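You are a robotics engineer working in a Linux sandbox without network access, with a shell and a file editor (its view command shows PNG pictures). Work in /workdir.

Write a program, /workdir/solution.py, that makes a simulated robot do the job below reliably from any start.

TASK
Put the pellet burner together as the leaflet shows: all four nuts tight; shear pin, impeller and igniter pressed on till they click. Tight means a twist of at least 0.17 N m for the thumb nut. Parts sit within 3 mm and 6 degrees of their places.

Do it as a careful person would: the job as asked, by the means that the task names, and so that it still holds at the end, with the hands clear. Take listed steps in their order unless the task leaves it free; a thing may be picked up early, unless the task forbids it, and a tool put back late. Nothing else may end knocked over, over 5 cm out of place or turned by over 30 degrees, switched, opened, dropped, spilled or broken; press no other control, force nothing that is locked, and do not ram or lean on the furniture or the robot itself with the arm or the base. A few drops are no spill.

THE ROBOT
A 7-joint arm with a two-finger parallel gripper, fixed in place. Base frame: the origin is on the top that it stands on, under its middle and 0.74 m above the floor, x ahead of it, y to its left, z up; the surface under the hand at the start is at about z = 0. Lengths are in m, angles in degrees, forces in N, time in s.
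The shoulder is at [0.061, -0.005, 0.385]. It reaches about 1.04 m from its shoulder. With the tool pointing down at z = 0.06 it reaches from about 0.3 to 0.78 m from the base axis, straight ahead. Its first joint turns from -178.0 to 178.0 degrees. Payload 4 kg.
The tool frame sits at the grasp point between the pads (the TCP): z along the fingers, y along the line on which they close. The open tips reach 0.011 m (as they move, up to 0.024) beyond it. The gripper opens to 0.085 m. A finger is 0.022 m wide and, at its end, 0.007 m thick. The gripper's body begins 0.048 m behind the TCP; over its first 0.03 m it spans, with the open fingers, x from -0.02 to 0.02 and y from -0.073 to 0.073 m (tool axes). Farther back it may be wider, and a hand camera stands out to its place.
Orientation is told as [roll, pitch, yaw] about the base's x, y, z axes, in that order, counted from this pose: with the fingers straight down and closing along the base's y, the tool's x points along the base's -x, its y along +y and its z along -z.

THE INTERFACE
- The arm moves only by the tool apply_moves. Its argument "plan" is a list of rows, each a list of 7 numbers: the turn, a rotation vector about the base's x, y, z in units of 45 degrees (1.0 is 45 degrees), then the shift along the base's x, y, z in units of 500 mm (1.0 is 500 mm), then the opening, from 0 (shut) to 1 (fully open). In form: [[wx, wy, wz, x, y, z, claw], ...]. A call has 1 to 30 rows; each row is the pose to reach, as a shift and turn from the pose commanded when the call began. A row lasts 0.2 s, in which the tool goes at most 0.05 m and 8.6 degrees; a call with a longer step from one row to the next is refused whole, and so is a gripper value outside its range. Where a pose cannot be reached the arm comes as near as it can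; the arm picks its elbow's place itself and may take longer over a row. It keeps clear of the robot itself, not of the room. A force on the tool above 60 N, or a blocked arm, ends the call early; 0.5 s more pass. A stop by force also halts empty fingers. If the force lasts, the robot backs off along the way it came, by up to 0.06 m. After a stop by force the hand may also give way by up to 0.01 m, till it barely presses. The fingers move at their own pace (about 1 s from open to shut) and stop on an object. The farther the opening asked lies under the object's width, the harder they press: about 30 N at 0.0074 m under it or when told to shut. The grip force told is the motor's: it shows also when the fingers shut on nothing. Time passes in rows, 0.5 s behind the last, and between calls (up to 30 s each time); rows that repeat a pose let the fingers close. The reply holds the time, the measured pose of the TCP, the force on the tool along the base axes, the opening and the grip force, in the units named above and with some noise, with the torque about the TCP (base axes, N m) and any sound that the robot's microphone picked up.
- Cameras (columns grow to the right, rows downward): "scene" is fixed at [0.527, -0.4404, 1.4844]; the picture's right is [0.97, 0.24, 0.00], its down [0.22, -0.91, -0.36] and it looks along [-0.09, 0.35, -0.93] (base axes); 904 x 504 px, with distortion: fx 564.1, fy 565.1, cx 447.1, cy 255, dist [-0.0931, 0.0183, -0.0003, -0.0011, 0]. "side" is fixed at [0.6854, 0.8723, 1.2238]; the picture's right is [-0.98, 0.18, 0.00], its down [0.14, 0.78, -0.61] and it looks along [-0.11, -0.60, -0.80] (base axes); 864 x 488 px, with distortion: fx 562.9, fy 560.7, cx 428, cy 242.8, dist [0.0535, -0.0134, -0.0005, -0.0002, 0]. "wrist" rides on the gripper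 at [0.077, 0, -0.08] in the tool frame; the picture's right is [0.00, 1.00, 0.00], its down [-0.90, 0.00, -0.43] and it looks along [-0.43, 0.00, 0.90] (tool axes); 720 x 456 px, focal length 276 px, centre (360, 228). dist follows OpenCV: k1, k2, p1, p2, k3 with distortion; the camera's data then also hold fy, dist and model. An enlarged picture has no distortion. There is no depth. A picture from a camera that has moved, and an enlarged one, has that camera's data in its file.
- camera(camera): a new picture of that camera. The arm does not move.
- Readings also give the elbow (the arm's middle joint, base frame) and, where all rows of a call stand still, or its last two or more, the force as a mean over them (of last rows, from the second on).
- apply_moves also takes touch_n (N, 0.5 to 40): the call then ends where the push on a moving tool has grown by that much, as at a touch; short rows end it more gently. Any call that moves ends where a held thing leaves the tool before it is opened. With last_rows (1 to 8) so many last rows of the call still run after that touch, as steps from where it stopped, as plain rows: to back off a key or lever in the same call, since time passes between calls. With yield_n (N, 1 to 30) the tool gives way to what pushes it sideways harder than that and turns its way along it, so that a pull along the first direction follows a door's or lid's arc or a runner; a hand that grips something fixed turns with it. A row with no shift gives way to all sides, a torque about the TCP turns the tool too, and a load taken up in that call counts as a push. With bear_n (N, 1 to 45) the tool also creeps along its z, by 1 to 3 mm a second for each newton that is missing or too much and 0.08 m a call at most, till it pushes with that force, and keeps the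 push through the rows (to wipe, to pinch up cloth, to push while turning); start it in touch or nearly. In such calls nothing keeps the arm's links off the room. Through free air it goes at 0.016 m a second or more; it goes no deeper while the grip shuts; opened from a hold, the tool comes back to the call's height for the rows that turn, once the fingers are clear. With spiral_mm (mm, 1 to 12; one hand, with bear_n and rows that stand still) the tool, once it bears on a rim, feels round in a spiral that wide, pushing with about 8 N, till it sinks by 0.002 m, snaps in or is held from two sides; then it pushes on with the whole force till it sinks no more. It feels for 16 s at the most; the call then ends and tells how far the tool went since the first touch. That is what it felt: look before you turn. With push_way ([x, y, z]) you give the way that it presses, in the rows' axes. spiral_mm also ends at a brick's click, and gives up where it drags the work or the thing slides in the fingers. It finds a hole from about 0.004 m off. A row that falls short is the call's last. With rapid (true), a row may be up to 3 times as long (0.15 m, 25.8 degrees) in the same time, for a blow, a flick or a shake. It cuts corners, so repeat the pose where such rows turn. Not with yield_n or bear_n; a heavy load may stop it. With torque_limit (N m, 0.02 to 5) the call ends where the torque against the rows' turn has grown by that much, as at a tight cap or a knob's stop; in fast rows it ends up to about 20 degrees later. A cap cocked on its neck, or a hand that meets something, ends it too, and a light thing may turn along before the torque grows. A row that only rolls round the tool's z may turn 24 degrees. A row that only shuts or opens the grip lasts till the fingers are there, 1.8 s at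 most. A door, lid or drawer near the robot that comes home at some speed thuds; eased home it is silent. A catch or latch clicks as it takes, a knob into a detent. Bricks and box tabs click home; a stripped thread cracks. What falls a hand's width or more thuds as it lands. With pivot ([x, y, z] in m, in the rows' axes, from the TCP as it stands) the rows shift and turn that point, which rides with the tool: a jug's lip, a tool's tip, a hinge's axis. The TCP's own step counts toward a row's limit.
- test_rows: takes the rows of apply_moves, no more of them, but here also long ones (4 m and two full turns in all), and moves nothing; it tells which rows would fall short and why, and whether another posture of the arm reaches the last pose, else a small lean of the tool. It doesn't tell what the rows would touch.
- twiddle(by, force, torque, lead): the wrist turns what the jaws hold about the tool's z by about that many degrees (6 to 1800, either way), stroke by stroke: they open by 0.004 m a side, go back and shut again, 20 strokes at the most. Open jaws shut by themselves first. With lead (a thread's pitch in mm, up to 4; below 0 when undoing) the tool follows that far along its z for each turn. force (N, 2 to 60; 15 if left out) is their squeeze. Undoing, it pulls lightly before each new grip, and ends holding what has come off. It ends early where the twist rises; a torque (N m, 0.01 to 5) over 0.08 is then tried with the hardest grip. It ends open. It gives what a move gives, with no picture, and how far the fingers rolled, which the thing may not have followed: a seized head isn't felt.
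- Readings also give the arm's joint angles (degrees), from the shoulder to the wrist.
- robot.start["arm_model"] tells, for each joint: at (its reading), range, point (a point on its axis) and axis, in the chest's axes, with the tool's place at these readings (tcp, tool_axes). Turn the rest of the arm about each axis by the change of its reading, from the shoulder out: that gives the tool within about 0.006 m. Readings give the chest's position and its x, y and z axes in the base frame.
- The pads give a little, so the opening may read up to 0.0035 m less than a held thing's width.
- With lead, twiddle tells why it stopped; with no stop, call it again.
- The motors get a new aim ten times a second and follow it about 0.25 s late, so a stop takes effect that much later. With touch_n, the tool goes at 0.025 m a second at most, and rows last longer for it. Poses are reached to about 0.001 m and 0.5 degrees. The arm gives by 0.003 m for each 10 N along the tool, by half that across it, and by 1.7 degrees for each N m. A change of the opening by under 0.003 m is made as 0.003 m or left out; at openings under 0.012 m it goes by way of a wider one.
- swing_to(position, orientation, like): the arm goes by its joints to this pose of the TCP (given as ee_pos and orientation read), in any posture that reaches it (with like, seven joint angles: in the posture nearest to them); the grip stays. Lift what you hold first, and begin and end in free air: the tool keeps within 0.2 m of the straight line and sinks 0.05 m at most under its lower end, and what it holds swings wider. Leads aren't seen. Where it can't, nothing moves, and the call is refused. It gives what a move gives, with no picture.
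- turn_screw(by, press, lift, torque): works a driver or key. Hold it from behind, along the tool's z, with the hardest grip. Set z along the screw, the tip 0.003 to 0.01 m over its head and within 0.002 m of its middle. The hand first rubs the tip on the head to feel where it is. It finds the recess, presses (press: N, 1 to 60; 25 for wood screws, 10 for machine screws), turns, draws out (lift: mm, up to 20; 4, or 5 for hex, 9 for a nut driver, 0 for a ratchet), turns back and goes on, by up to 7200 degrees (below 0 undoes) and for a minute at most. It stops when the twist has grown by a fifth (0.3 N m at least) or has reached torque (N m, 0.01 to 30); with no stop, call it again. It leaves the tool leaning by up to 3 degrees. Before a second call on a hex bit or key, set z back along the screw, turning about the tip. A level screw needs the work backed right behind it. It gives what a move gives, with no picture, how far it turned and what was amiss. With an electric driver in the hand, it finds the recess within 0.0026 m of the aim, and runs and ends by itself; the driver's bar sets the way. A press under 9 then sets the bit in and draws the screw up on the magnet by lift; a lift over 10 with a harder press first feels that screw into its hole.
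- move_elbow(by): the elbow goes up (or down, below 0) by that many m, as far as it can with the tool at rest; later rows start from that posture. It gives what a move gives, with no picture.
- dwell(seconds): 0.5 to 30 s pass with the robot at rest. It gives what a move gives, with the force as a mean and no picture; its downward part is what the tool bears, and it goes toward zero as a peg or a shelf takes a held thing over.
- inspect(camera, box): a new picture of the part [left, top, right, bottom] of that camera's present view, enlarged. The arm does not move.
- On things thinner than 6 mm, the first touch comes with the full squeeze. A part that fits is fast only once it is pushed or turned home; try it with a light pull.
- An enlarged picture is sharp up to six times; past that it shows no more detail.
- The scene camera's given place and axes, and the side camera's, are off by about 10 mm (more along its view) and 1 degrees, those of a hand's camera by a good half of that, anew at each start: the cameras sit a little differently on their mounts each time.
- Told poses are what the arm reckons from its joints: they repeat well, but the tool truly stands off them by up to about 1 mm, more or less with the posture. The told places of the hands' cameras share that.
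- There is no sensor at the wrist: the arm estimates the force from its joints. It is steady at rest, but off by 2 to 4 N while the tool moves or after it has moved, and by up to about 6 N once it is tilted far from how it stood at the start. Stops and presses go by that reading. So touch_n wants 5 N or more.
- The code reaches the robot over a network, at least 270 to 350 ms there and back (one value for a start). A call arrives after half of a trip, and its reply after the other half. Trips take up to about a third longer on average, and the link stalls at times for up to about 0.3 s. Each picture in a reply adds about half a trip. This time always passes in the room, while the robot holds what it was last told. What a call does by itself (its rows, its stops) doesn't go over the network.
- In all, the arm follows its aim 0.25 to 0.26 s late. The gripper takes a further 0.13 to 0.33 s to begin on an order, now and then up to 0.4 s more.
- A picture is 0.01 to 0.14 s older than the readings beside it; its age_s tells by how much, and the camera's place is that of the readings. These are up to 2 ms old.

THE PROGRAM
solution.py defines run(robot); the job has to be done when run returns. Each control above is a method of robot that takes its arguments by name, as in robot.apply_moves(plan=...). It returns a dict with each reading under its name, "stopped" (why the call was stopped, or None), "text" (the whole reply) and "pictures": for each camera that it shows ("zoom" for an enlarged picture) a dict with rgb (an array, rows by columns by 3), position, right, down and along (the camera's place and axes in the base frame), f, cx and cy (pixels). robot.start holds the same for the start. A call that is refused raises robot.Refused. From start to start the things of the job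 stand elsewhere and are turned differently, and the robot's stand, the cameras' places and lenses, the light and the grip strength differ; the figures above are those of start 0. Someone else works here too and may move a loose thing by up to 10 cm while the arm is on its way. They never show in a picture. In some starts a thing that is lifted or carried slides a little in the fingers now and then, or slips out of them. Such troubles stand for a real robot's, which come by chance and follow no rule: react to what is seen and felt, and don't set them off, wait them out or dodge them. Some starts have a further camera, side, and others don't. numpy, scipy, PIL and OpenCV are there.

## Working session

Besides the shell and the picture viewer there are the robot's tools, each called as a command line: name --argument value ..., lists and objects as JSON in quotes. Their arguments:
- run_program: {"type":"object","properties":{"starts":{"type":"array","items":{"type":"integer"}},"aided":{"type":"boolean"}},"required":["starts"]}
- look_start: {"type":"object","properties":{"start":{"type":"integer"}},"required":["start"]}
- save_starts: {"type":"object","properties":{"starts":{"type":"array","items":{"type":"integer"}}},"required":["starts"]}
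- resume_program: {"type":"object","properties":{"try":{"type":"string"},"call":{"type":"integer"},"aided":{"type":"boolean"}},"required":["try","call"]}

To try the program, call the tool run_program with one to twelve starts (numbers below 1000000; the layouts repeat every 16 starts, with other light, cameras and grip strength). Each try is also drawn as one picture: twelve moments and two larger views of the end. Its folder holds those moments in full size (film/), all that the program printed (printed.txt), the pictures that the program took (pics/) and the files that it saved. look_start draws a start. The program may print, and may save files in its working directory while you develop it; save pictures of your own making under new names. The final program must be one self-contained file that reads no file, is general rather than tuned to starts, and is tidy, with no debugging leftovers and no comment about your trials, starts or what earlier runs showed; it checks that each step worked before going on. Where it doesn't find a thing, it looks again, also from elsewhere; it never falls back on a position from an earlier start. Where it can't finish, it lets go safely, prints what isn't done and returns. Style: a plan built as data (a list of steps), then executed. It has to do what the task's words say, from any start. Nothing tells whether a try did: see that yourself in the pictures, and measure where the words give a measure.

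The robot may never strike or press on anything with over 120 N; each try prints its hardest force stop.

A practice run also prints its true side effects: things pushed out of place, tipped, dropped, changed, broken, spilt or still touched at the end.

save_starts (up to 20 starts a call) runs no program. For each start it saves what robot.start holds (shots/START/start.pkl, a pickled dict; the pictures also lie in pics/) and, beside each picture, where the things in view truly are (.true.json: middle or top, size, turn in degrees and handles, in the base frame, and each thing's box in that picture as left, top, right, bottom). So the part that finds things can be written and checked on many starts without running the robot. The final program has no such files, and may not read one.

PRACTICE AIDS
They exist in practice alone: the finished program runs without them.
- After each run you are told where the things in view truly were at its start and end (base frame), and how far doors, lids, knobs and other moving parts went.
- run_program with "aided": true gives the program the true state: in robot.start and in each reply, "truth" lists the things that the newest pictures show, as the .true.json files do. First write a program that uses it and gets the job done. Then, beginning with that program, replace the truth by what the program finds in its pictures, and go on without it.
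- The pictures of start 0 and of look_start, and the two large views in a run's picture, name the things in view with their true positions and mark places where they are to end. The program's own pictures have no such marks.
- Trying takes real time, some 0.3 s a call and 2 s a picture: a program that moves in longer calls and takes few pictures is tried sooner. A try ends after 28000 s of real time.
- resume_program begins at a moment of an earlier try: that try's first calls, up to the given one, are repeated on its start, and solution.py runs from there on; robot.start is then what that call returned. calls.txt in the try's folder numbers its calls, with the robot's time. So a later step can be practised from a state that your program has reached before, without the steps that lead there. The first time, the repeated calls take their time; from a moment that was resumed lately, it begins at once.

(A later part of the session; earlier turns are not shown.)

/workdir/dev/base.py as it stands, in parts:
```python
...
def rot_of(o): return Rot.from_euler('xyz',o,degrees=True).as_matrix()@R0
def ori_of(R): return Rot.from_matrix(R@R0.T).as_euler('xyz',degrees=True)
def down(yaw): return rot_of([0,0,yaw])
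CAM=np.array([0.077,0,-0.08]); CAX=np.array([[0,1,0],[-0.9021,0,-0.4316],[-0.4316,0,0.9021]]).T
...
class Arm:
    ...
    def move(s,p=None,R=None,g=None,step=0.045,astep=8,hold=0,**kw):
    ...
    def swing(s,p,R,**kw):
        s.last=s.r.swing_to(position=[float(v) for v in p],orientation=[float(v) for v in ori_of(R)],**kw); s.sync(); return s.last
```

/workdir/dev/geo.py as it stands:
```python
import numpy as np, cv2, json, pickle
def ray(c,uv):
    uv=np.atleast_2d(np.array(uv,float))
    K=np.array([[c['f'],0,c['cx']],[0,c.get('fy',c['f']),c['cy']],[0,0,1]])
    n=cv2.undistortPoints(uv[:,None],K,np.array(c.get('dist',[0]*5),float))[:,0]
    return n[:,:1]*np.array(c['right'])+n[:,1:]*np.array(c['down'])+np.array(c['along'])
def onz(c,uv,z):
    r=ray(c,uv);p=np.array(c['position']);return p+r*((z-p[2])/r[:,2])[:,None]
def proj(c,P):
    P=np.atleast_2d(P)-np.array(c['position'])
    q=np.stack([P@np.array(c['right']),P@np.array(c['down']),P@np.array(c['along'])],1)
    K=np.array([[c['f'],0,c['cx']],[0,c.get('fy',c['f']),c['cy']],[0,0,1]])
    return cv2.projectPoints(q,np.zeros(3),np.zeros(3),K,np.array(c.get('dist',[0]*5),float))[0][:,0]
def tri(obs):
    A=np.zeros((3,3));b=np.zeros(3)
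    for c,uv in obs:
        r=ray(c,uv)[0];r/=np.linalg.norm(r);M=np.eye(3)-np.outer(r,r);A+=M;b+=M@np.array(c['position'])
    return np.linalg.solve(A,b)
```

```bash
cd /workdir; ls -R runs/002_start0 | head -70; cat runs/002_start0/calls.txt | cut -c1-200; cd dev; python3 - <<'E'
import glob,cv2,numpy as np
fs=sorted(glob.glob('../runs/002_start0/pics/*zoom*.png'))
ims=[cv2.imread(f)[::-1,::-1] for f in fs]
print(len(ims))
for g in range(3):
    a=ims[g*4:g*4+4]
    cv2.imwrite(f'/tmp/leaf{g}.png',np.vstack([np.hstack(a[:2]),np.hstack(a[2:])]))
E
```

```text
runs/002_start0:
calls.txt
film
film.png
pics
printed.txt
solution.py

runs/002_start0/film:
00_0s.png
01_0s.png
02_0s.png
03_5s.png
04_5s.png
05_5s.png
06_5s.png
07_5s.png
08_5s.png
09_8s.png
10_8s.png
11_8s.png

runs/002_start0/pics:
000_scene.json
000_scene.png
000_side.json
000_side.png
000_wrist.json
000_wrist.png
002_wrist.json
002_wrist.png
003_zoom.json
003_zoom.png
004_zoom.json
004_zoom.png
005_zoom.json
005_zoom.png
006_zoom.json
006_zoom.png
007_zoom.json
007_zoom.png
008_zoom.json
008_zoom.png
010_zoom.json
010_zoom.png
011_zoom.json
011_zoom.png
012_zoom.json
012_zoom.png
013_zoom.json
013_zoom.png
014_zoom.json
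014_zoom.png
015_zoom.json
015_zoom.png
1 2.1 s apply_moves
2 2.4 s camera
3 2.9 s inspect
4 3.3 s inspect
5 3.8 s inspect
6 4.2 s inspect
7 4.6 s inspect
8 5.1 s inspect
9 5.5 s inspect
10 6.0 s inspect
11 6.5 s inspect
12 6.9 s inspect
13 7.3 s inspect
14 7.8 s inspect
12
```

View /tmp/leaf0.png

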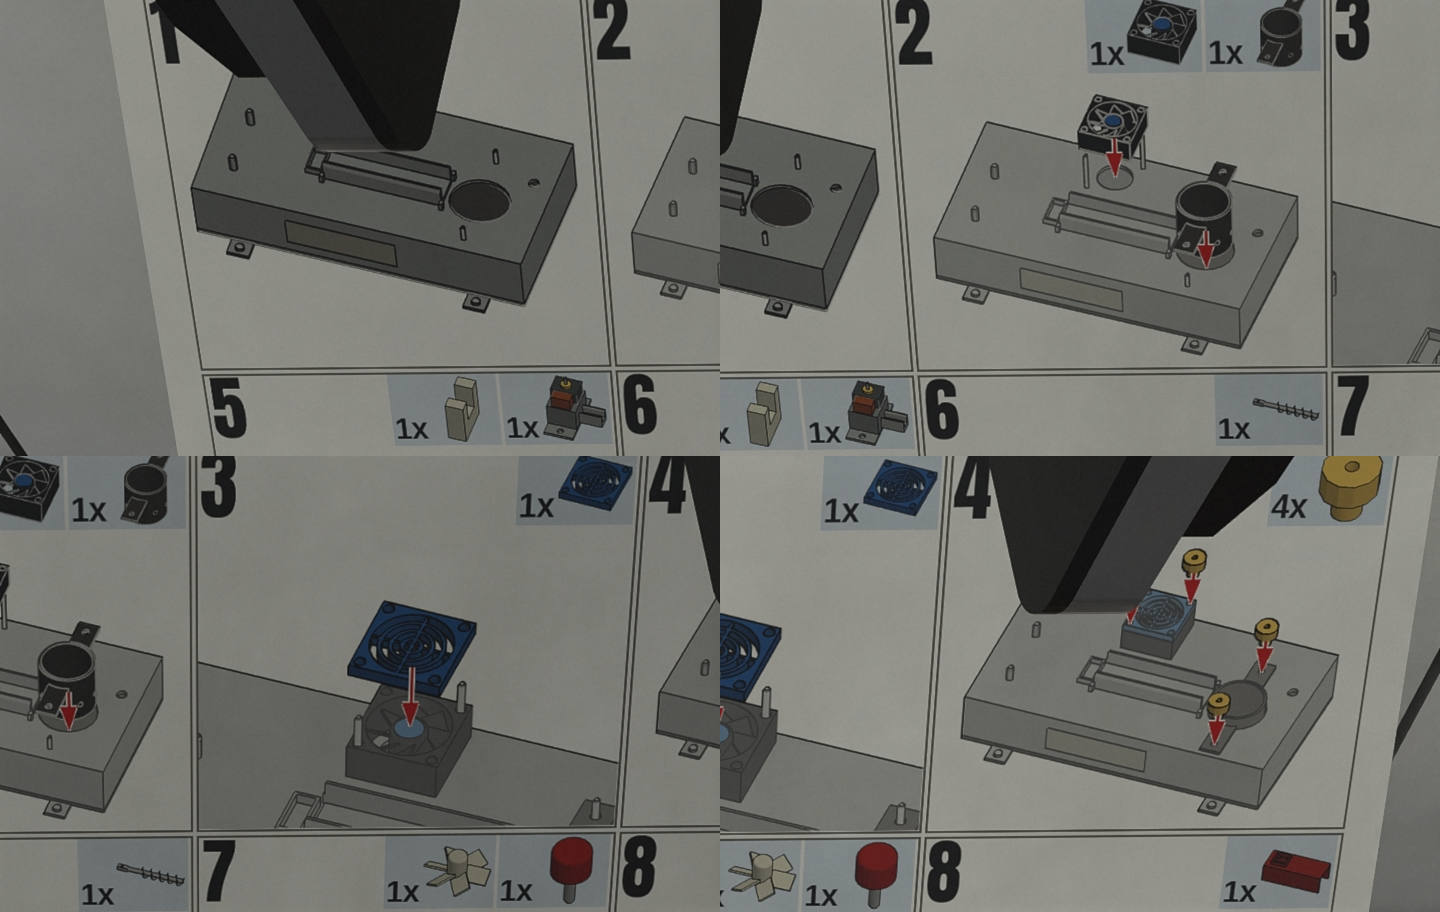

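View /tmp/leaf1.png

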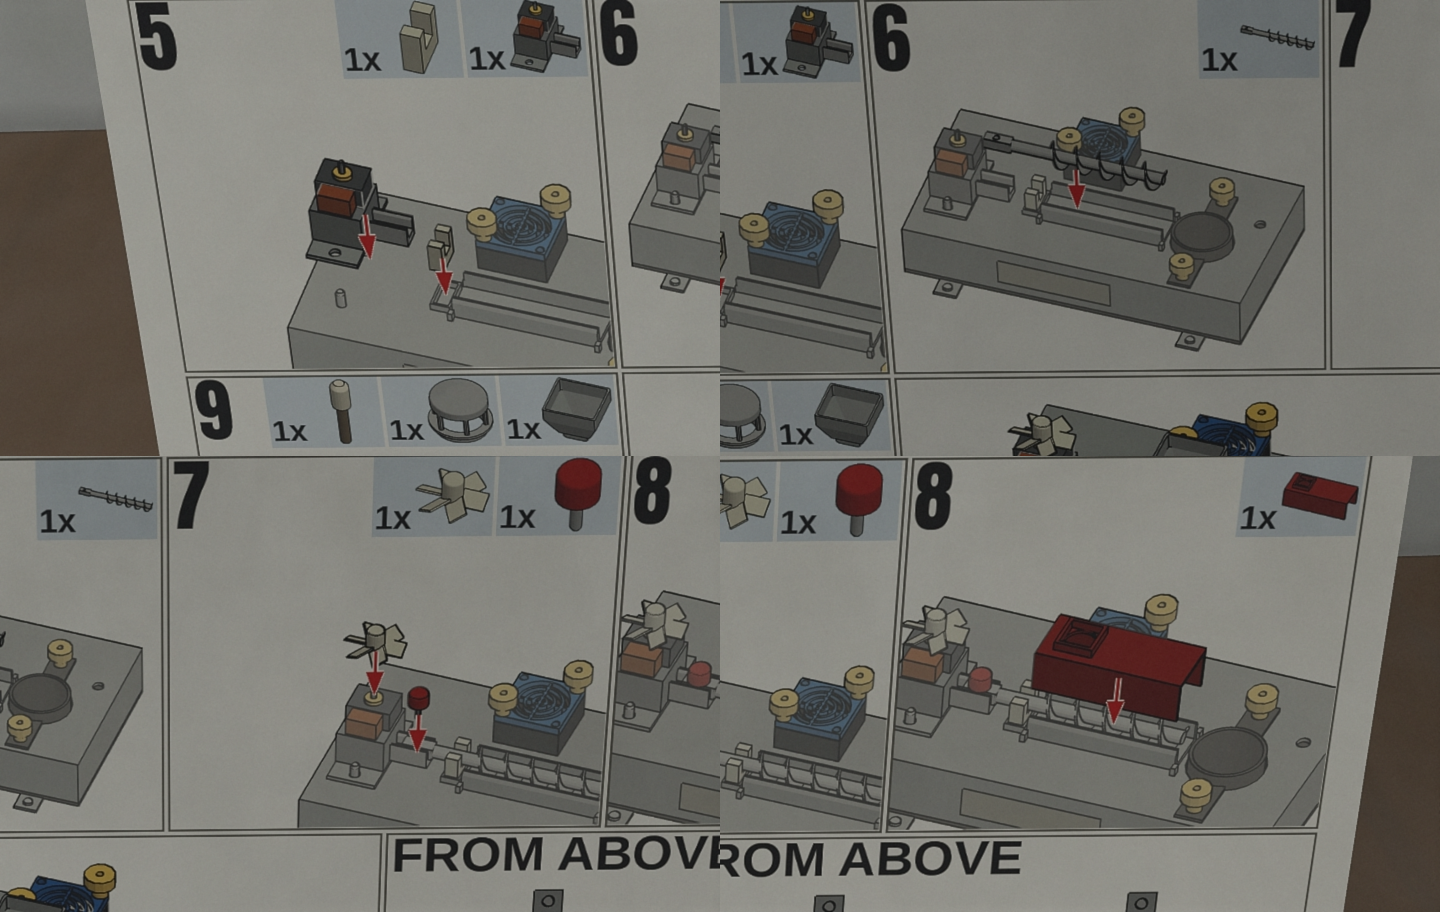

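View /tmp/leaf2.png

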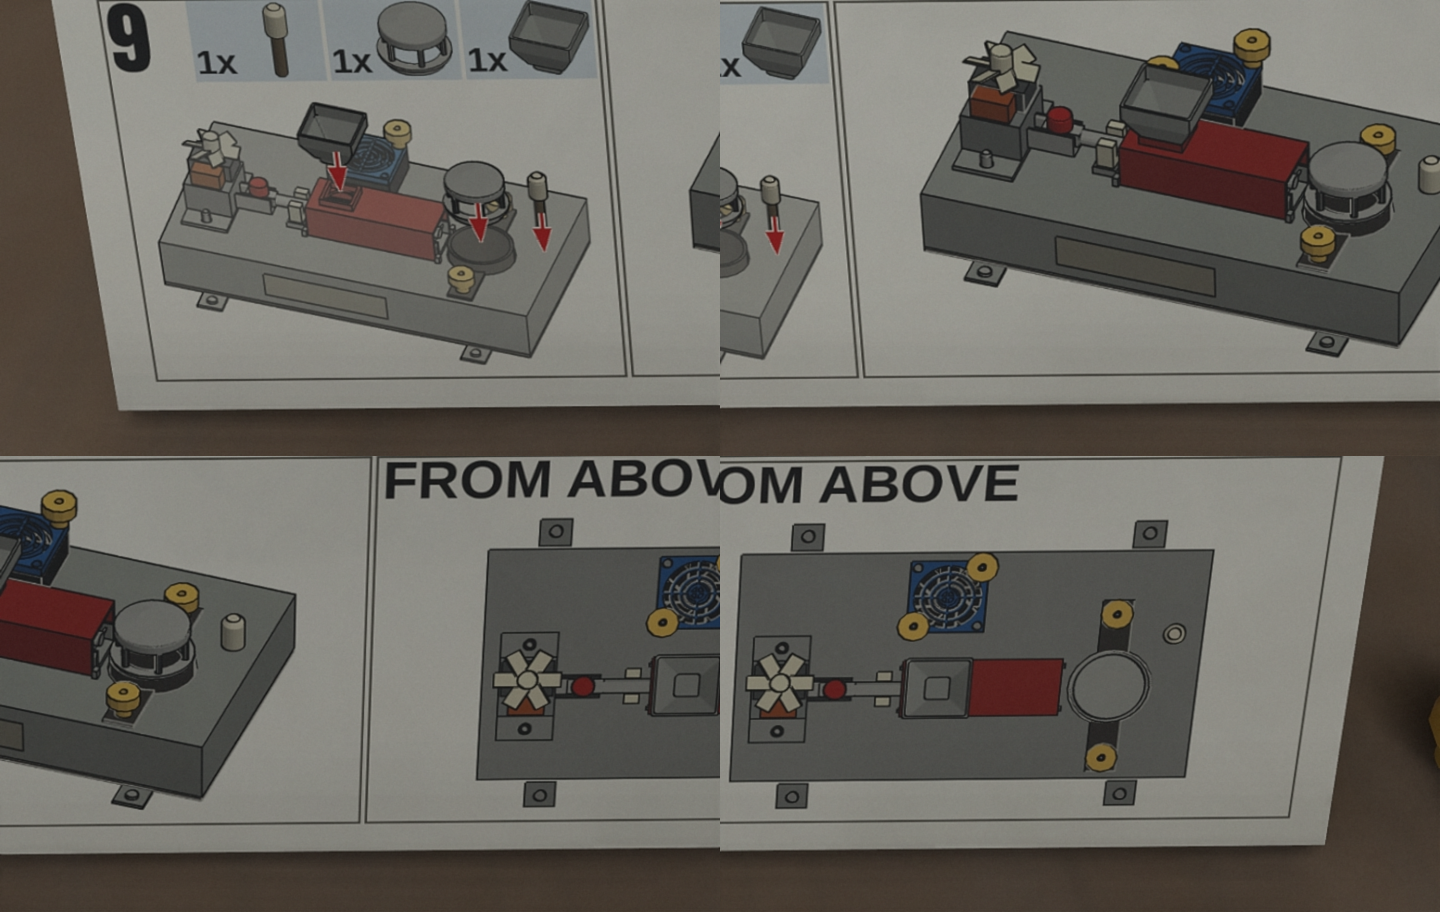

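View /tmp/sc2.png

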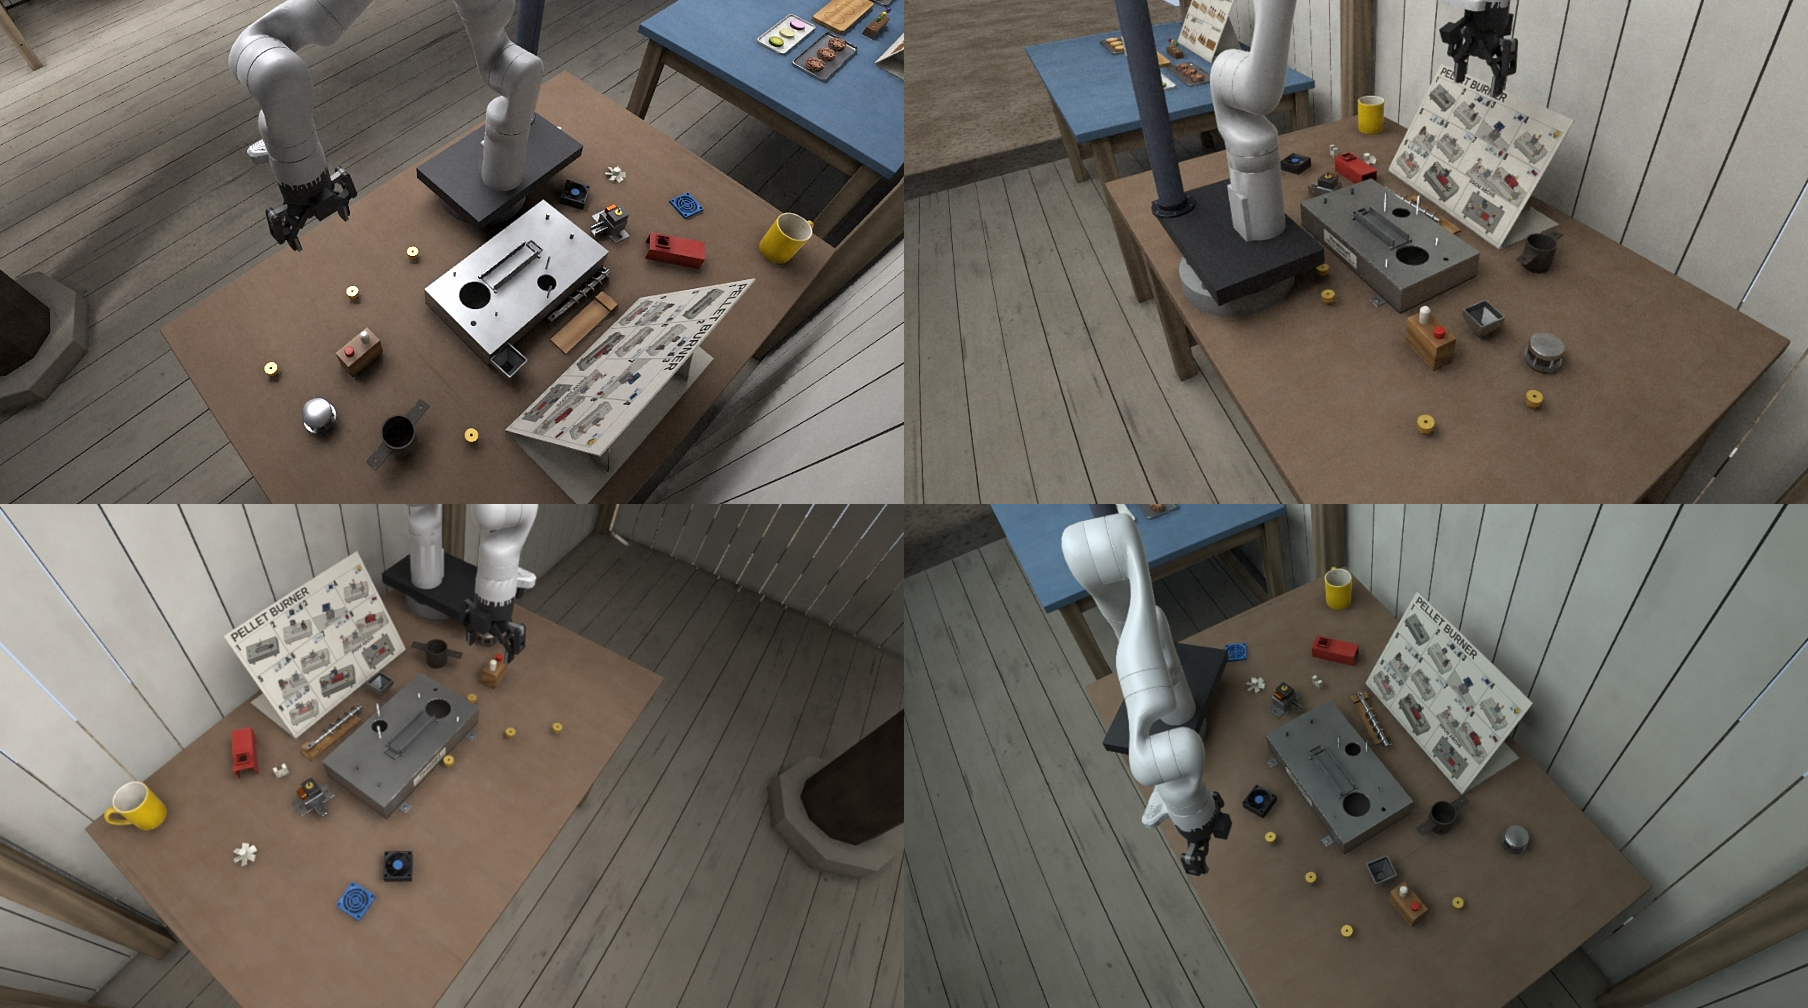

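View /tmp/sc3.png

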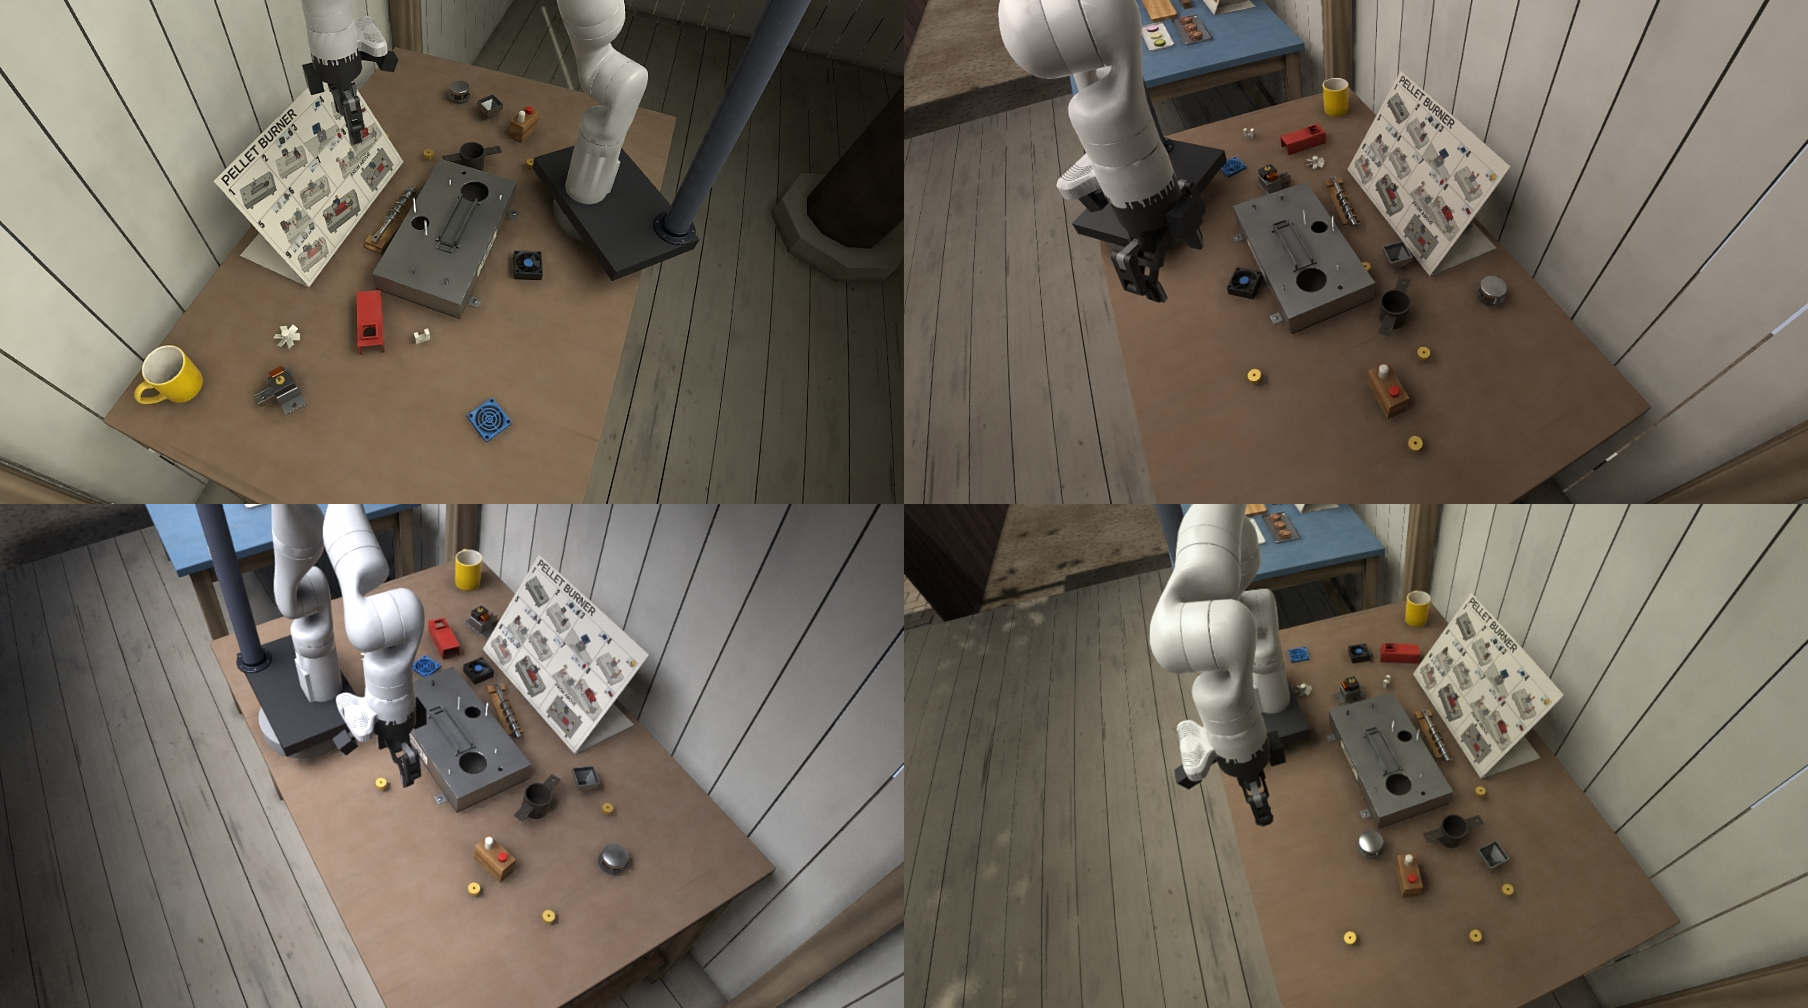

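```bash
cd /workdir; python3 - <<'E'
import json,pickle,numpy as np
from scipy.spatial.transform import Rotation as Rot
sz={}
for i in range(16):
    for c in ('scene','side','wrist'):
        for t in json.load(open(f'/workdir/shots/{i}/pics/000_{c}.true.json'))['things']:
            sz.setdefault(t['name'],set()).add((tuple(t['size']),t['tilt'],tuple(t['foot_top_z'])))
for k,v in sz.items(): print(k,v)
np.set_printoptions(precision=4,suppress=True,linewidth=150)
for i in (0,1,10):
    m=pickle.load(open(f'shots/{i}/start.pkl','rb'))['arm_model']
    P=np.array(m['point']);A=np.array(m['axis']);t=np.array(m['tcp']);T=np.array(m['tool_axes']).T
    for j in range(7):
        R=Rot.from_rotvec(-A[j]/np.linalg.norm(A[j])*m['at'][j],degrees=True).as_matrix()
        P[j+1:]=(P[j+1:]-P[j])@R.T+P[j];A[j+1:]=A[j+1:]@R.T;t=R@(t-P[j])+P[j];T=R@T
    print(np.hstack([P,A]),t,T)
E
```

```text
fire pot {((0.062, 0.148, 0.059), 0, (0.0, 0.059))}
flame spreader {((0.062, 0.062, 0.046), 0, (0.0, 0.046))}
combustion fan {((0.06, 0.06, 0.025), 0, (0.0, 0.025))}
fan guard {((0.06, 0.06, 0.008), 0, (0.0, 0.008))}
auger motor {((0.078, 0.092, 0.074), 0, (0.0, 0.074))}
nylon bearing {((0.012, 0.03, 0.028), 0, (0.0, 0.028))}
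auger {((0.187, 0.028, 0.028), 4, (0.0, 0.039)), ((0.187, 0.028, 0.028), 0, (0.006, 0.034)), ((0.187, 0.028, 0.028), 15, (-0.004, 0.03)), ((0.187, 0.028, 0.028), 2, (-0.003, 0.032)), ((0.187, 0.028, 0.028), 15, (0.002, 0.037)), ((0.187, 0.028, 0.028), 15, (0.002, 0.038)), ((0.187, 0.028, 0.028), 0, (0.0, 0.028))}
auger cover {((0.124, 0.049, 0.047), 0, (0.0, 0.047))}
pellet funnel {((0.052, 0.052, 0.046), 0, (0.0, 0.046))}
thumb nut {((0.025, 0.025, 0.023), 0, (0.0, 0.023))}
igniter rod {((0.017, 0.017, 0.076), 0, (0.008, 0.084))}
cooling impeller {((0.052, 0.051, 0.022), 0, (0.0, 0.022))}
shear pin {((0.018, 0.018, 0.031), 0, (0.038, 0.069))}
pin stand {((0.08, 0.04, 0.056), 0, (0.0, 0.056))}
[[ 0.06    0.     -0.1283  0.      0.      1.    ]
 [ 0.06   -0.0054  0.     -0.0001  1.      0.    ]
 [ 0.06   -0.0117  0.2104 -0.0001 -0.     -1.    ]
 [ 0.06   -0.0054  0.4208 -0.      1.      0.    ]
 [ 0.06    0.001   0.6292 -0.0002  0.0001 -1.    ]
 [ 0.0601  0.0012  0.7352 -0.      1.      0.0001]
 [ 0.0601  0.0013  0.9026 -0.0003  0.0001 -1.    ]] [0.0602 0.0013 1.0447] [[-1.      0.0001  0.0003]
 [-0.0001 -1.     -0.0001]
 [ 0.0003 -0.0001  1.    ]]
[[ 0.06    0.     -0.1283  0.      0.      1.    ]
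 [ 0.06   -0.0054  0.     -0.0001  1.      0.    ]
 [ 0.06   -0.0117  0.2104 -0.0001 -0.     -1.    ]
 [ 0.06   -0.0054  0.4208 -0.0001  1.      0.    ]
 [ 0.06    0.001   0.6292 -0.      0.     -1.    ]
 [ 0.06    0.0012  0.7352 -0.0001  1.      0.0001]
 [ 0.06    0.0013  0.9027 -0.      0.0001 -1.    ]] [0.06   0.0013 1.0447] [[-1.      0.0001  0.    ]
 [-0.0001 -1.     -0.0001]
 [ 0.     -0.0001  1.    ]]
[[ 0.06    0.     -0.1283  0.      0.      1.    ]
 [ 0.06   -0.0053  0.     -0.      1.      0.    ]
 [ 0.0599 -0.0117  0.2104  0.0001 -0.     -1.    ]
 [ 0.0599 -0.0053  0.4208 -0.      1.     -0.0001]
 [ 0.06    0.001   0.6292 -0.     -0.0001 -1.    ]
 [ 0.0599  0.0011  0.7352  0.      1.     -0.    ]
 [ 0.0599  0.0014  0.9027 -0.0001 -0.0001 -1.    ]] [0.0599 0.0014 1.0447] [[-1.     -0.0001  0.0001]
 [ 0.0001 -1.      0.0001]
 [ 0.0001  0.0001  1.    ]]
```

```bash
cd /workdir; cat > dev/kin.py <<'E'
class Kin:
    def __init__(s,start):
        m=start['arm_model']
        s.at=np.array(m['at']); s.lo,s.hi=np.array(m['range']).T
        s.P=np.array(m['point'])+np.array(start['chest position']); s.A=np.array(m['axis']); s.A/=np.linalg.norm(s.A,axis=1)[:,None]
        s.t=np.array(m['tcp'])+np.array(start['chest position']); s.T=Rot.from_matrix(np.array(m['tool_axes']).T).as_matrix()
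    def fk(s,q):
        R=np.eye(3);t=np.zeros(3);P=[];A=[]
        for j in range(7):
            P.append(R@s.P[j]+t);A.append(R@s.A[j])
            Rj=cv2.Rodrigues(s.A[j]*np.radians(q[j]-s.at[j]))[0]
            t=t+R@(s.P[j]-Rj@s.P[j]);R=R@Rj
        return R@s.t+t,R@s.T,np.array(P),np.array(A)
    def ik(s,p,R):
        w=p-0.3095*R[:,2]-s.P[1]; az=np.degrees(np.arctan2(w[1],w[0])); d=np.linalg.norm(w)
        if not 0.25<d<0.725: return None
        a,b=0.4208,0.3144
        q4=180-np.degrees(np.arccos((a*a+b*b-d*d)/(2*a*b)))
        q2=np.degrees(np.arccos(w[2]/d)-np.arccos((a*a+d*d-b*b)/(2*a*d)))
        q=np.array([az,q2,0,q4,0,0,0.])
        M=s.fk(q)[1].T@R
        out=[]
        e=Rot.from_matrix(M).as_euler('ZYZ',degrees=True)
        for e in (e,np.array([e[0]+180,-e[1],e[2]+180])):
            q[4:]=(np.array([-e[0],-e[1],-e[2]])+180)%360-180
            if np.all(q>s.lo+2)&np.all(q<s.hi-2): out.append(q.copy())
        return min(out,key=lambda q:abs(q[4])) if out else None
E
cd dev; python3 - <<'E'
exec(open('base.py').read());exec(open('kin.py').read())
np.set_printoptions(precision=4,suppress=True,linewidth=150)
st=pickle.load(open('../shots/1/start.pkl','rb'));k=Kin(st)
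for p,o in ((st['ee_pos'],st['orientation']),([.5,.1,.1],[10,20,130])):
    q=k.ik(np.array(p),rot_of(o));print(q,st['joint angles']);f=k.fk(q);print(f[0],ori_of(f[1]))
from geo import *
s=pickle.load(open('../shots/1/start.pkl','rb'))['pictures']
print(onz(s['scene'],[[358,184],[421,152],[531,241],[456,284]],0.05))
print(onz(s['scene'],[[462,135],[590,232]],0.0))
E
```

```text
[ -55.4995   28.2135    0.       90.0974   -0.0267   61.5488 -124.4918] [-54.1, 28.2, 3.3, 90.1, -1.8, 61.6, -122.1]
[ 0.3311 -0.3918  0.2969] [-0.1009 -0.0987 -0.0001]
[  27.4692   49.0418    0.      101.6369   34.2998   40.5686 -107.7633] [-54.1, 28.2, 3.3, 90.1, -1.8, 61.6, -122.1]
[0.5036 0.1042 0.0999] [  9.9987  20.0013 129.9999]
[[ 0.2281  0.1     0.05  ]
 [ 0.4032  0.1026  0.05  ]
 [ 0.4132 -0.2593  0.05  ]
 [ 0.2257 -0.2511  0.05  ]]
[[ 0.5609  0.1432  0.    ]
 [ 0.5688 -0.2906  0.    ]]
```

```bash
cd /workdir; python3 - <<'E'
s=open('dev/kin.py').read()
s=s.replace("        return min(out,key=lambda q:abs(q[4])) if out else None\n","""        if not out: return None
        q=min(out,key=lambda q:abs(q[4]))
        use=[0,1,3,4,5,6]
        for _ in range(3):
            t,T,P,A=s.fk(q)
            J=np.hstack([np.cross(A,t-P),A])[use].T
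            err=np.r_[p-t,cv2.Rodrigues(R@T.T)[0][:,0]]
            q[use]+=np.degrees(np.linalg.solve(J.T@J+1e-5*np.eye(6),J.T@err))
        return q if np.all(q>s.lo+1)&np.all(q<s.hi-1) else None
""")
open('dev/kin.py','w').write(s)
E
cat dev/base.py dev/geo.py dev/kin.py > solution.py; cat >> solution.py <<'E'
def run(robot):
    a=Arm(robot); k=Kin(robot.start); log=[]
    truth=robot.start['truth']
    def shot(name,box=None):
        r=robot.camera(camera='wrist') if box is None else robot.inspect(camera='wrist',box=[float(v) for v in box])
        c=dict(r['pictures']['wrist' if box is None else 'zoom']); c['name']=name; c['p']=r['ee_pos']; c['o']=r['orientation']; c['q']=r['joint angles']
        log.append(c); return c
    def zoom(name,P,size):
        R=rot_of(a.last['orientation']); p=np.array(a.last['ee_pos'])
        x=(R@CAX).T@(P-p-R@CAM); u=360+276.1*x[0]/x[2]; v=228+276.1*x[1]/x[2]
        h=max(38,276.1*size/2/x[2]); w=h*720/456
        u=np.clip(u,w,720-w); v=np.clip(v,h,456-h)
        return shot(name,[u-w,v-h,u+w,v+h])
    def go(p,R):
        q=k.ik(p,R)
        if q is None: return False
        if p[0]+0.1>0.565+(p[2])*0.55 and -0.36<p[1]<0.2: return False
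        up=0.24
        if a.p[2]<up: a.move([a.p[0],a.p[1],up])
        ph=np.array([p[0],p[1],max(up,p[2])]); qh=k.ik(ph,R)
        if qh is None: return False
        try: r=a.swing(ph,R,like=[float(v) for v in qh])
        except robot.Refused as e:
            print('refused',e); return False
        print('swing',r['t'],np.round(ph,4),r['ee_pos'],np.round(ori_of(R),1),r['orientation'],np.round(qh,1),r['joint angles'])
        a.move(p,R,hold=1); return True
    def view(name,P,size,yaw,ang,dist):
        R=down(yaw); f=-R[:,0]
        eye=P-f*dist*np.sin(np.radians(ang))+np.array([0,0,dist*np.cos(np.radians(ang))])
        p=eye-R@CAM
        if p[2]<0.115: return False
        return go(p,R)
    C=np.array([0.317,-0.077,0.05])
    for yaw in (90,180,-90):
        if view('chassis',C,0,yaw,15,0.3): shot('chassis')
    feats=dict(pegs=[0.30,0.07],pocket=[0.30,-0.0],mid=[0.30,-0.08],pot=[0.30,-0.17],fan=[0.37,-0.06],ign=[0.35,-0.21])
    for n,xy in feats.items():
        P=np.r_[xy,0.05]
        if view(n,P,0,180,0,0.2): zoom(n,P,0.085)
        if view(n,P,0,180,45,0.22): zoom(n,P,0.07)
    seen=set()
    for t in truth:
        n=t['name']
        if n in seen or n=='shear pin': continue
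        P=np.array(t['centre']); size=max(t['size'])*1.15
        if np.hypot(P[0]-0.06,P[1])<0.26: continue
        seen.add(n)
        az=np.degrees(np.arctan2(P[1],P[0]-0.06))
        if view(n,P,size,az+180,0,0.2) or view(n,P,size,az+90,0,0.2): zoom(n,P,size)
        for dy in (180,60,-60):
            if view(n,P,size,az+dy,48,max(0.2,(0.198-P[2])/0.669)): zoom(n,P,size*0.8)
    pickle.dump(log,open('log.pkl','wb'))
E
```

```text
(no output)
```

run_program --starts '[1]' --aided true

```text
start 1: the program crashed; ended at 5 s after 3 calls; force stops 0; side effects: none; picture: runs/003_start1/film.png
truly, at the start (base frame, m): fire pot middle [0.036, -0.246, 0.03], turned 167.0 degrees; flame spreader middle [0.334, -0.316, 0.023], turned -80.0 degrees; combustion fan middle [0.318, 0.178, 0.013], turned 154.0 degrees; fan guard middle [0.199, 0.242, 0.004], turned -38.0 degrees; auger motor middle [0.286, 0.384, 0.037], turned -172.0 degrees; nylon bearing middle [0.418, 0.265, 0.014], turned 170.0 degrees; auger middle [0.457, -0.184, 0.019], turned -68.0 degrees; auger cover middle [0.504, 0.235, 0.024], turned 89.0 degrees; pellet funnel middle [0.472, -0.331, 0.023], turned 145.0 degrees; thumb nut middle [0.148, -0.398, 0.012], turned -54.0 degrees; thumb nut middle [0.212, -0.468, 0.012], turned 137.0 degrees; thumb nut middle [0.257, -0.626, 0.012], turned -51.0 degrees; thumb nut middle [0.345, -0.613, 0.012], turned 51.0 degrees; igniter rod middle [0.385, -0.414, 0.046], turned -57.0 degrees; cooling impeller middle [0.34, 0.282, 0.011], turned -151.0 degrees; shear pin middle [0.407, -0.447, 0.054], turned -57.0 degrees
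truly, at the end (base frame, m): fire pot middle [0.036, -0.246, 0.03], turned 167.0 degrees; flame spreader middle [0.334, -0.316, 0.023], turned -80.0 degrees; combustion fan middle [0.318, 0.178, 0.013], turned 154.0 degrees; fan guard middle [0.199, 0.242, 0.004], turned -38.0 degrees; auger motor middle [0.286, 0.384, 0.037], turned -172.0 degrees; nylon bearing middle [0.418, 0.265, 0.014], turned 170.0 degrees; auger middle [0.457, -0.184, 0.019], turned -68.0 degrees; auger cover middle [0.504, 0.235, 0.024], turned 89.0 degrees; pellet funnel middle [0.472, -0.331, 0.023], turned 145.0 degrees; thumb nut middle [0.148, -0.398, 0.012], turned -54.0 degrees; thumb nut middle [0.212, -0.468, 0.012], turned 137.0 degrees; thumb nut middle [0.257, -0.626, 0.012], turned -51.0 degrees; thumb nut middle [0.345, -0.613, 0.012], turned 51.0 degrees; igniter rod middle [0.385, -0.414, 0.046], turned -57.0 degrees; cooling impeller middle [0.34, 0.282, 0.011], turned -151.0 degrees; shear pin middle [0.407, -0.447, 0.054], turned -57.0 degrees
swing 3.4 [ 0.317  -0.0776  0.2598] [0.3169, -0.0774, 0.2601] [ 0.  0. 90.] [0.1, 0.0, 90.1] [-17.1   7.7   0.  129.9   0.   42.3 -72.9] [-19.6, 7.8, -2.9, 129.7, 0.6, 42.5, -73.6]
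Traceback (most recent call last):
  File "solution.py", line 122, in run
    if view('chassis',C,0,yaw,15,0.3): shot('chassis')
                                       ~~~~^^^^^^^^^^^
  File "solution.py", line 93, in shot
    c=dict(r['pictures']['wrist' if box is None else 'zoom']); c['name']=name; c['p']=r['ee_pos']; c['o']=r['orientation']; c['q']=r['joint angles']
                                                                                      ~^^^^^^^^^^
KeyError: 'ee_pos'
```

```bash
cd /workdir; sed -i "s/c\['p'\]=r\['ee_pos'\]; c\['o'\]=r\['orientation'\]; c\['q'\]=r\['joint angles'\]/r=a.last; c['p']=r['ee_pos']; c['o']=r['orientation']; c['q']=r['joint angles']/" solution.py
```

```text
(no output)
```

run_program --starts '[1]' --aided true

```text
start 1: the program ran to its end; ended at 519 s after 208 calls; force stops 0; side effects: none; picture: runs/004_start1/film.png
truly, at the start (base frame, m): fire pot middle [0.036, -0.246, 0.03], turned 167.0 degrees; flame spreader middle [0.334, -0.316, 0.023], turned -80.0 degrees; combustion fan middle [0.318, 0.178, 0.013], turned 154.0 degrees; fan guard middle [0.199, 0.242, 0.004], turned -38.0 degrees; auger motor middle [0.286, 0.384, 0.037], turned -172.0 degrees; nylon bearing middle [0.418, 0.265, 0.014], turned 170.0 degrees; auger middle [0.457, -0.184, 0.019], turned -68.0 degrees; auger cover middle [0.504, 0.235, 0.024], turned 89.0 degrees; pellet funnel middle [0.472, -0.331, 0.023], turned 145.0 degrees; thumb nut middle [0.148, -0.398, 0.012], turned -54.0 degrees; thumb nut middle [0.212, -0.468, 0.012], turned 137.0 degrees; thumb nut middle [0.257, -0.626, 0.012], turned -51.0 degrees; thumb nut middle [0.345, -0.613, 0.012], turned 51.0 degrees; igniter rod middle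 [0.385, -0.414, 0.046], turned -57.0 degrees; cooling impeller middle [0.34, 0.282, 0.011], turned -151.0 degrees; shear pin middle [0.407, -0.447, 0.054], turned -57.0 degrees
truly, at the end (base frame, m): fire pot middle [0.036, -0.246, 0.03], turned 167.0 degrees; flame spreader middle [0.334, -0.316, 0.023], turned -80.0 degrees; combustion fan middle [0.318, 0.178, 0.013], turned 154.0 degrees; fan guard middle [0.199, 0.242, 0.004], turned -38.0 degrees; auger motor middle [0.286, 0.384, 0.037], turned -172.0 degrees; nylon bearing middle [0.418, 0.265, 0.014], turned 170.0 degrees; auger middle [0.457, -0.184, 0.019], turned -68.0 degrees; auger cover middle [0.504, 0.235, 0.024], turned 89.0 degrees; pellet funnel middle [0.472, -0.331, 0.023], turned 145.0 degrees; thumb nut middle [0.148, -0.398, 0.012], turned -54.0 degrees; thumb nut middle [0.212, -0.468, 0.012], turned 137.0 degrees; thumb nut middle [0.257, -0.626, 0.012], turned -51.0 degrees; thumb nut middle [0.345, -0.613, 0.012], turned 51.0 degrees; igniter rod middle [0.385, -0.414, 0.046], turned -57.0 degrees; cooling impeller middle [0.34, 0.282, 0.011], turned -151.0 degrees; shear pin middle [0.407, -0.447, 0.054], turned -57.0 degrees
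 94.2, -2.1, 52.9, -105.9]
swing 387.9 [ 0.4899 -0.215   0.24  ] [0.4898, -0.2151, 0.2398] [  0.    0.  -98.8] [0.1, -0.3, -98.8] [-26.7  33.    0.   93.8   0.   53.2 108. ] [-27.7, 32.9, -1.7, 94.0, 1.5, 52.9, 106.6]
swing 398.8 [ 0.1314 -0.3228  0.24  ] [0.1314, -0.323, 0.2393] [  0.    0.  102.5] [-0.2, -0.1, 102.6] [-77.8  17.2   0.  121.8   0.   41.    0.2] [-76.3, 17.3, 2.1, 121.8, -1.3, 41.0, 1.9]
swing 405.5 [ 0.176  -0.5246  0.24  ] [0.1761, -0.5246, 0.2393] [  0.    0.  102.5] [0.2, 0.1, 102.6] [-77.7  39.4   0.   81.3   0.   59.3   0.1] [-76.4, 39.3, 2.0, 81.5, -1.3, 59.1, 1.3]
swing 416.3 [ 0.0244 -0.359   0.24  ] [0.0242, -0.3594, 0.2403] [  0.    0.  -17.5] [-0.2, -0.1, -17.4] [ -95.9   20.3    0.   116.6    0.    43.  -101.7] [-91.9, 20.1, 5.2, 116.9, -2.7, 42.8, -98.6]
swing 431.2 [ 0.2436 -0.3105  0.24  ] [0.2431, -0.3108, 0.24] [   0.     0.  -137.5] [0.0, -0.2, -137.4] [-59.6  20.3   0.  116.6   0.   43.  102.1] [-60.0, 20.4, -0.6, 116.7, 0.5, 43.0, 101.7]
swing 441.2 [ 0.3375 -0.3534  0.24  ] [0.3375, -0.3539, 0.24] [  0.    0.  128.1] [-0.2, -0.1, 128.1] [-52.   29.6   0.  100.2   0.   50.2   0.2] [-51.4, 29.7, 1.2, 100.1, -1.0, 50.4, 1.1]
swing 447.6 [ 0.4417 -0.4862  0.24  ] [0.4416, -0.4861, 0.24] [  0.    0.  128.1] [0.2, -0.1, 128.2] [-52.   50.    0.   59.7   0.   70.3   0.1] [-51.9, 50.0, 0.1, 59.6, 0.0, 70.5, 0.1]
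swing 458.0 [ 0.2941 -0.427   0.24  ] [0.2939, -0.4276, 0.2402] [0.  0.  8.1] [-0.2, -0.1, 8.1] [ -61.4   33.6    0.    92.5    0.    53.8 -110.4] [-59.7, 33.5, 2.8, 92.7, -2.0, 53.6, -108.6]
swing 473.7 [ 0.4192 -0.3288  0.24  ] [0.419, -0.3293, 0.24] [   0.     0.  -111.9] [0.1, 0.0, -112.0] [-42.6  33.6   0.   92.5   0.   53.8 110.8] [-43.5, 33.7, -1.3, 92.5, 0.9, 53.7, 110.0]
swing 484.7 [0.2857 0.2274 0.24  ] [0.2853, 0.2275, 0.2391] [   0.     0.  -134.8] [0.1, -0.2, -134.9] [ 45.   16.1   0.  123.5   0.   40.4   0.2] [42.9, 16.4, -2.7, 123.4, 1.4, 40.4, -1.5]
swing 492.2 [0.4321 0.3748 0.24  ] [0.4324, 0.3744, 0.2402] [   0.     0.  -134.8] [-0.1, 0.0, -134.6] [45.  38.3  0.  83.5  0.  58.2  0.2] [44.0, 38.3, -1.6, 83.4, 1.1, 58.2, -0.5]
swing 501.9 [0.3743 0.1559 0.24  ] [0.3746, 0.156, 0.2403] [  0.    0.  105.2] [0.1, -0.1, 105.3] [  26.2   19.3    0.   118.3    0.    42.4 -101. ] [27.5, 19.3, 1.8, 118.2, -1.1, 42.5, -99.7]
swing 517.0 [0.2136 0.3154 0.24  ] [0.2141, 0.3155, 0.2401] [  0.    0.  -14.8] [0.1, -0.1, -14.8] [ 63.8  19.3   0.  118.3   0.   42.4 101.4] [65.7, 19.2, 2.3, 118.5, -1.0, 42.2, 102.5]
```

```bash
cd /workdir; ls runs/004_start1; cat > dev/mont.py <<'E'
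import cv2,numpy as np
def mont(ims,cols,path,scale=1,gamma=1.0,labels=None):
    ims=[np.ascontiguousarray(i) for i in ims]
    H=max(i.shape[0] for i in ims);W=max(i.shape[1] for i in ims)
    rows=(len(ims)+cols-1)//cols
    o=np.zeros((rows*H,cols*W,3),np.uint8)
    for k,i in enumerate(ims):
        if gamma!=1: i=(255*(i/255.)**gamma).astype(np.uint8)
        else: i=i.copy()
        if labels: cv2.putText(i,str(labels[k]),(5,20),0,0.6,(0,255,0),1)
        o[(k//cols)*H:(k//cols)*H+i.shape[0],(k%cols)*W:(k%cols)*W+i.shape[1]]=i
    if scale!=1: o=cv2.resize(o,None,fx=scale,fy=scale,interpolation=cv2.INTER_AREA if scale<1 else cv2.INTER_CUBIC)
    cv2.imwrite(path,o[:,:,::-1])
E
cd dev; python3 - <<'E'
import pickle;from mont import *
L=pickle.load(open('../runs/004_start1/log.pkl','rb'))
print([(i,c['name']) for i,c in enumerate(L)])
mont([c['rgb'] for c in L[:4]],2,'/tmp/a.png',labels=range(4))
E
```

```text
calls.txt
film
film.png
log.pkl
pics
printed.txt
solution.py
[(0, 'chassis'), (1, 'chassis'), (2, 'chassis'), (3, 'pegs'), (4, 'pocket'), (5, 'mid'), (6, 'pot'), (7, 'pot'), (8, 'fan'), (9, 'fan'), (10, 'ign'), (11, 'ign'), (12, 'flame spreader'), (13, 'flame spreader'), (14, 'flame spreader'), (15, 'flame spreader'), (16, 'combustion fan'), (17, 'combustion fan'), (18, 'combustion fan'), (19, 'combustion fan'), (20, 'fan guard'), (21, 'fan guard'), (22, 'auger motor'), (23, 'auger motor'), (24, 'auger motor'), (25, 'auger motor'), (26, 'nylon bearing'), (27, 'nylon bearing'), (28, 'nylon bearing'), (29, 'nylon bearing'), (30, 'auger'), (31, 'auger'), (32, 'auger'), (33, 'auger cover'), (34, 'auger cover'), (35, 'auger cover'), (36, 'auger cover'), (37, 'pellet funnel'), (38, 'pellet funnel'), (39, 'pellet funnel'), (40, 'pellet funnel'), (41, 'thumb nut'), (42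, 'thumb nut'), (43, 'thumb nut'), (44, 'thumb nut'), (45, 'igniter rod'), (46, 'igniter rod'), (47, 'igniter rod'), (48, 'igniter rod'), (49, 'cooling impeller'), (50, 'cooling impeller'), (51, 'cooling impeller'), (52, 'cooling impeller')]
```

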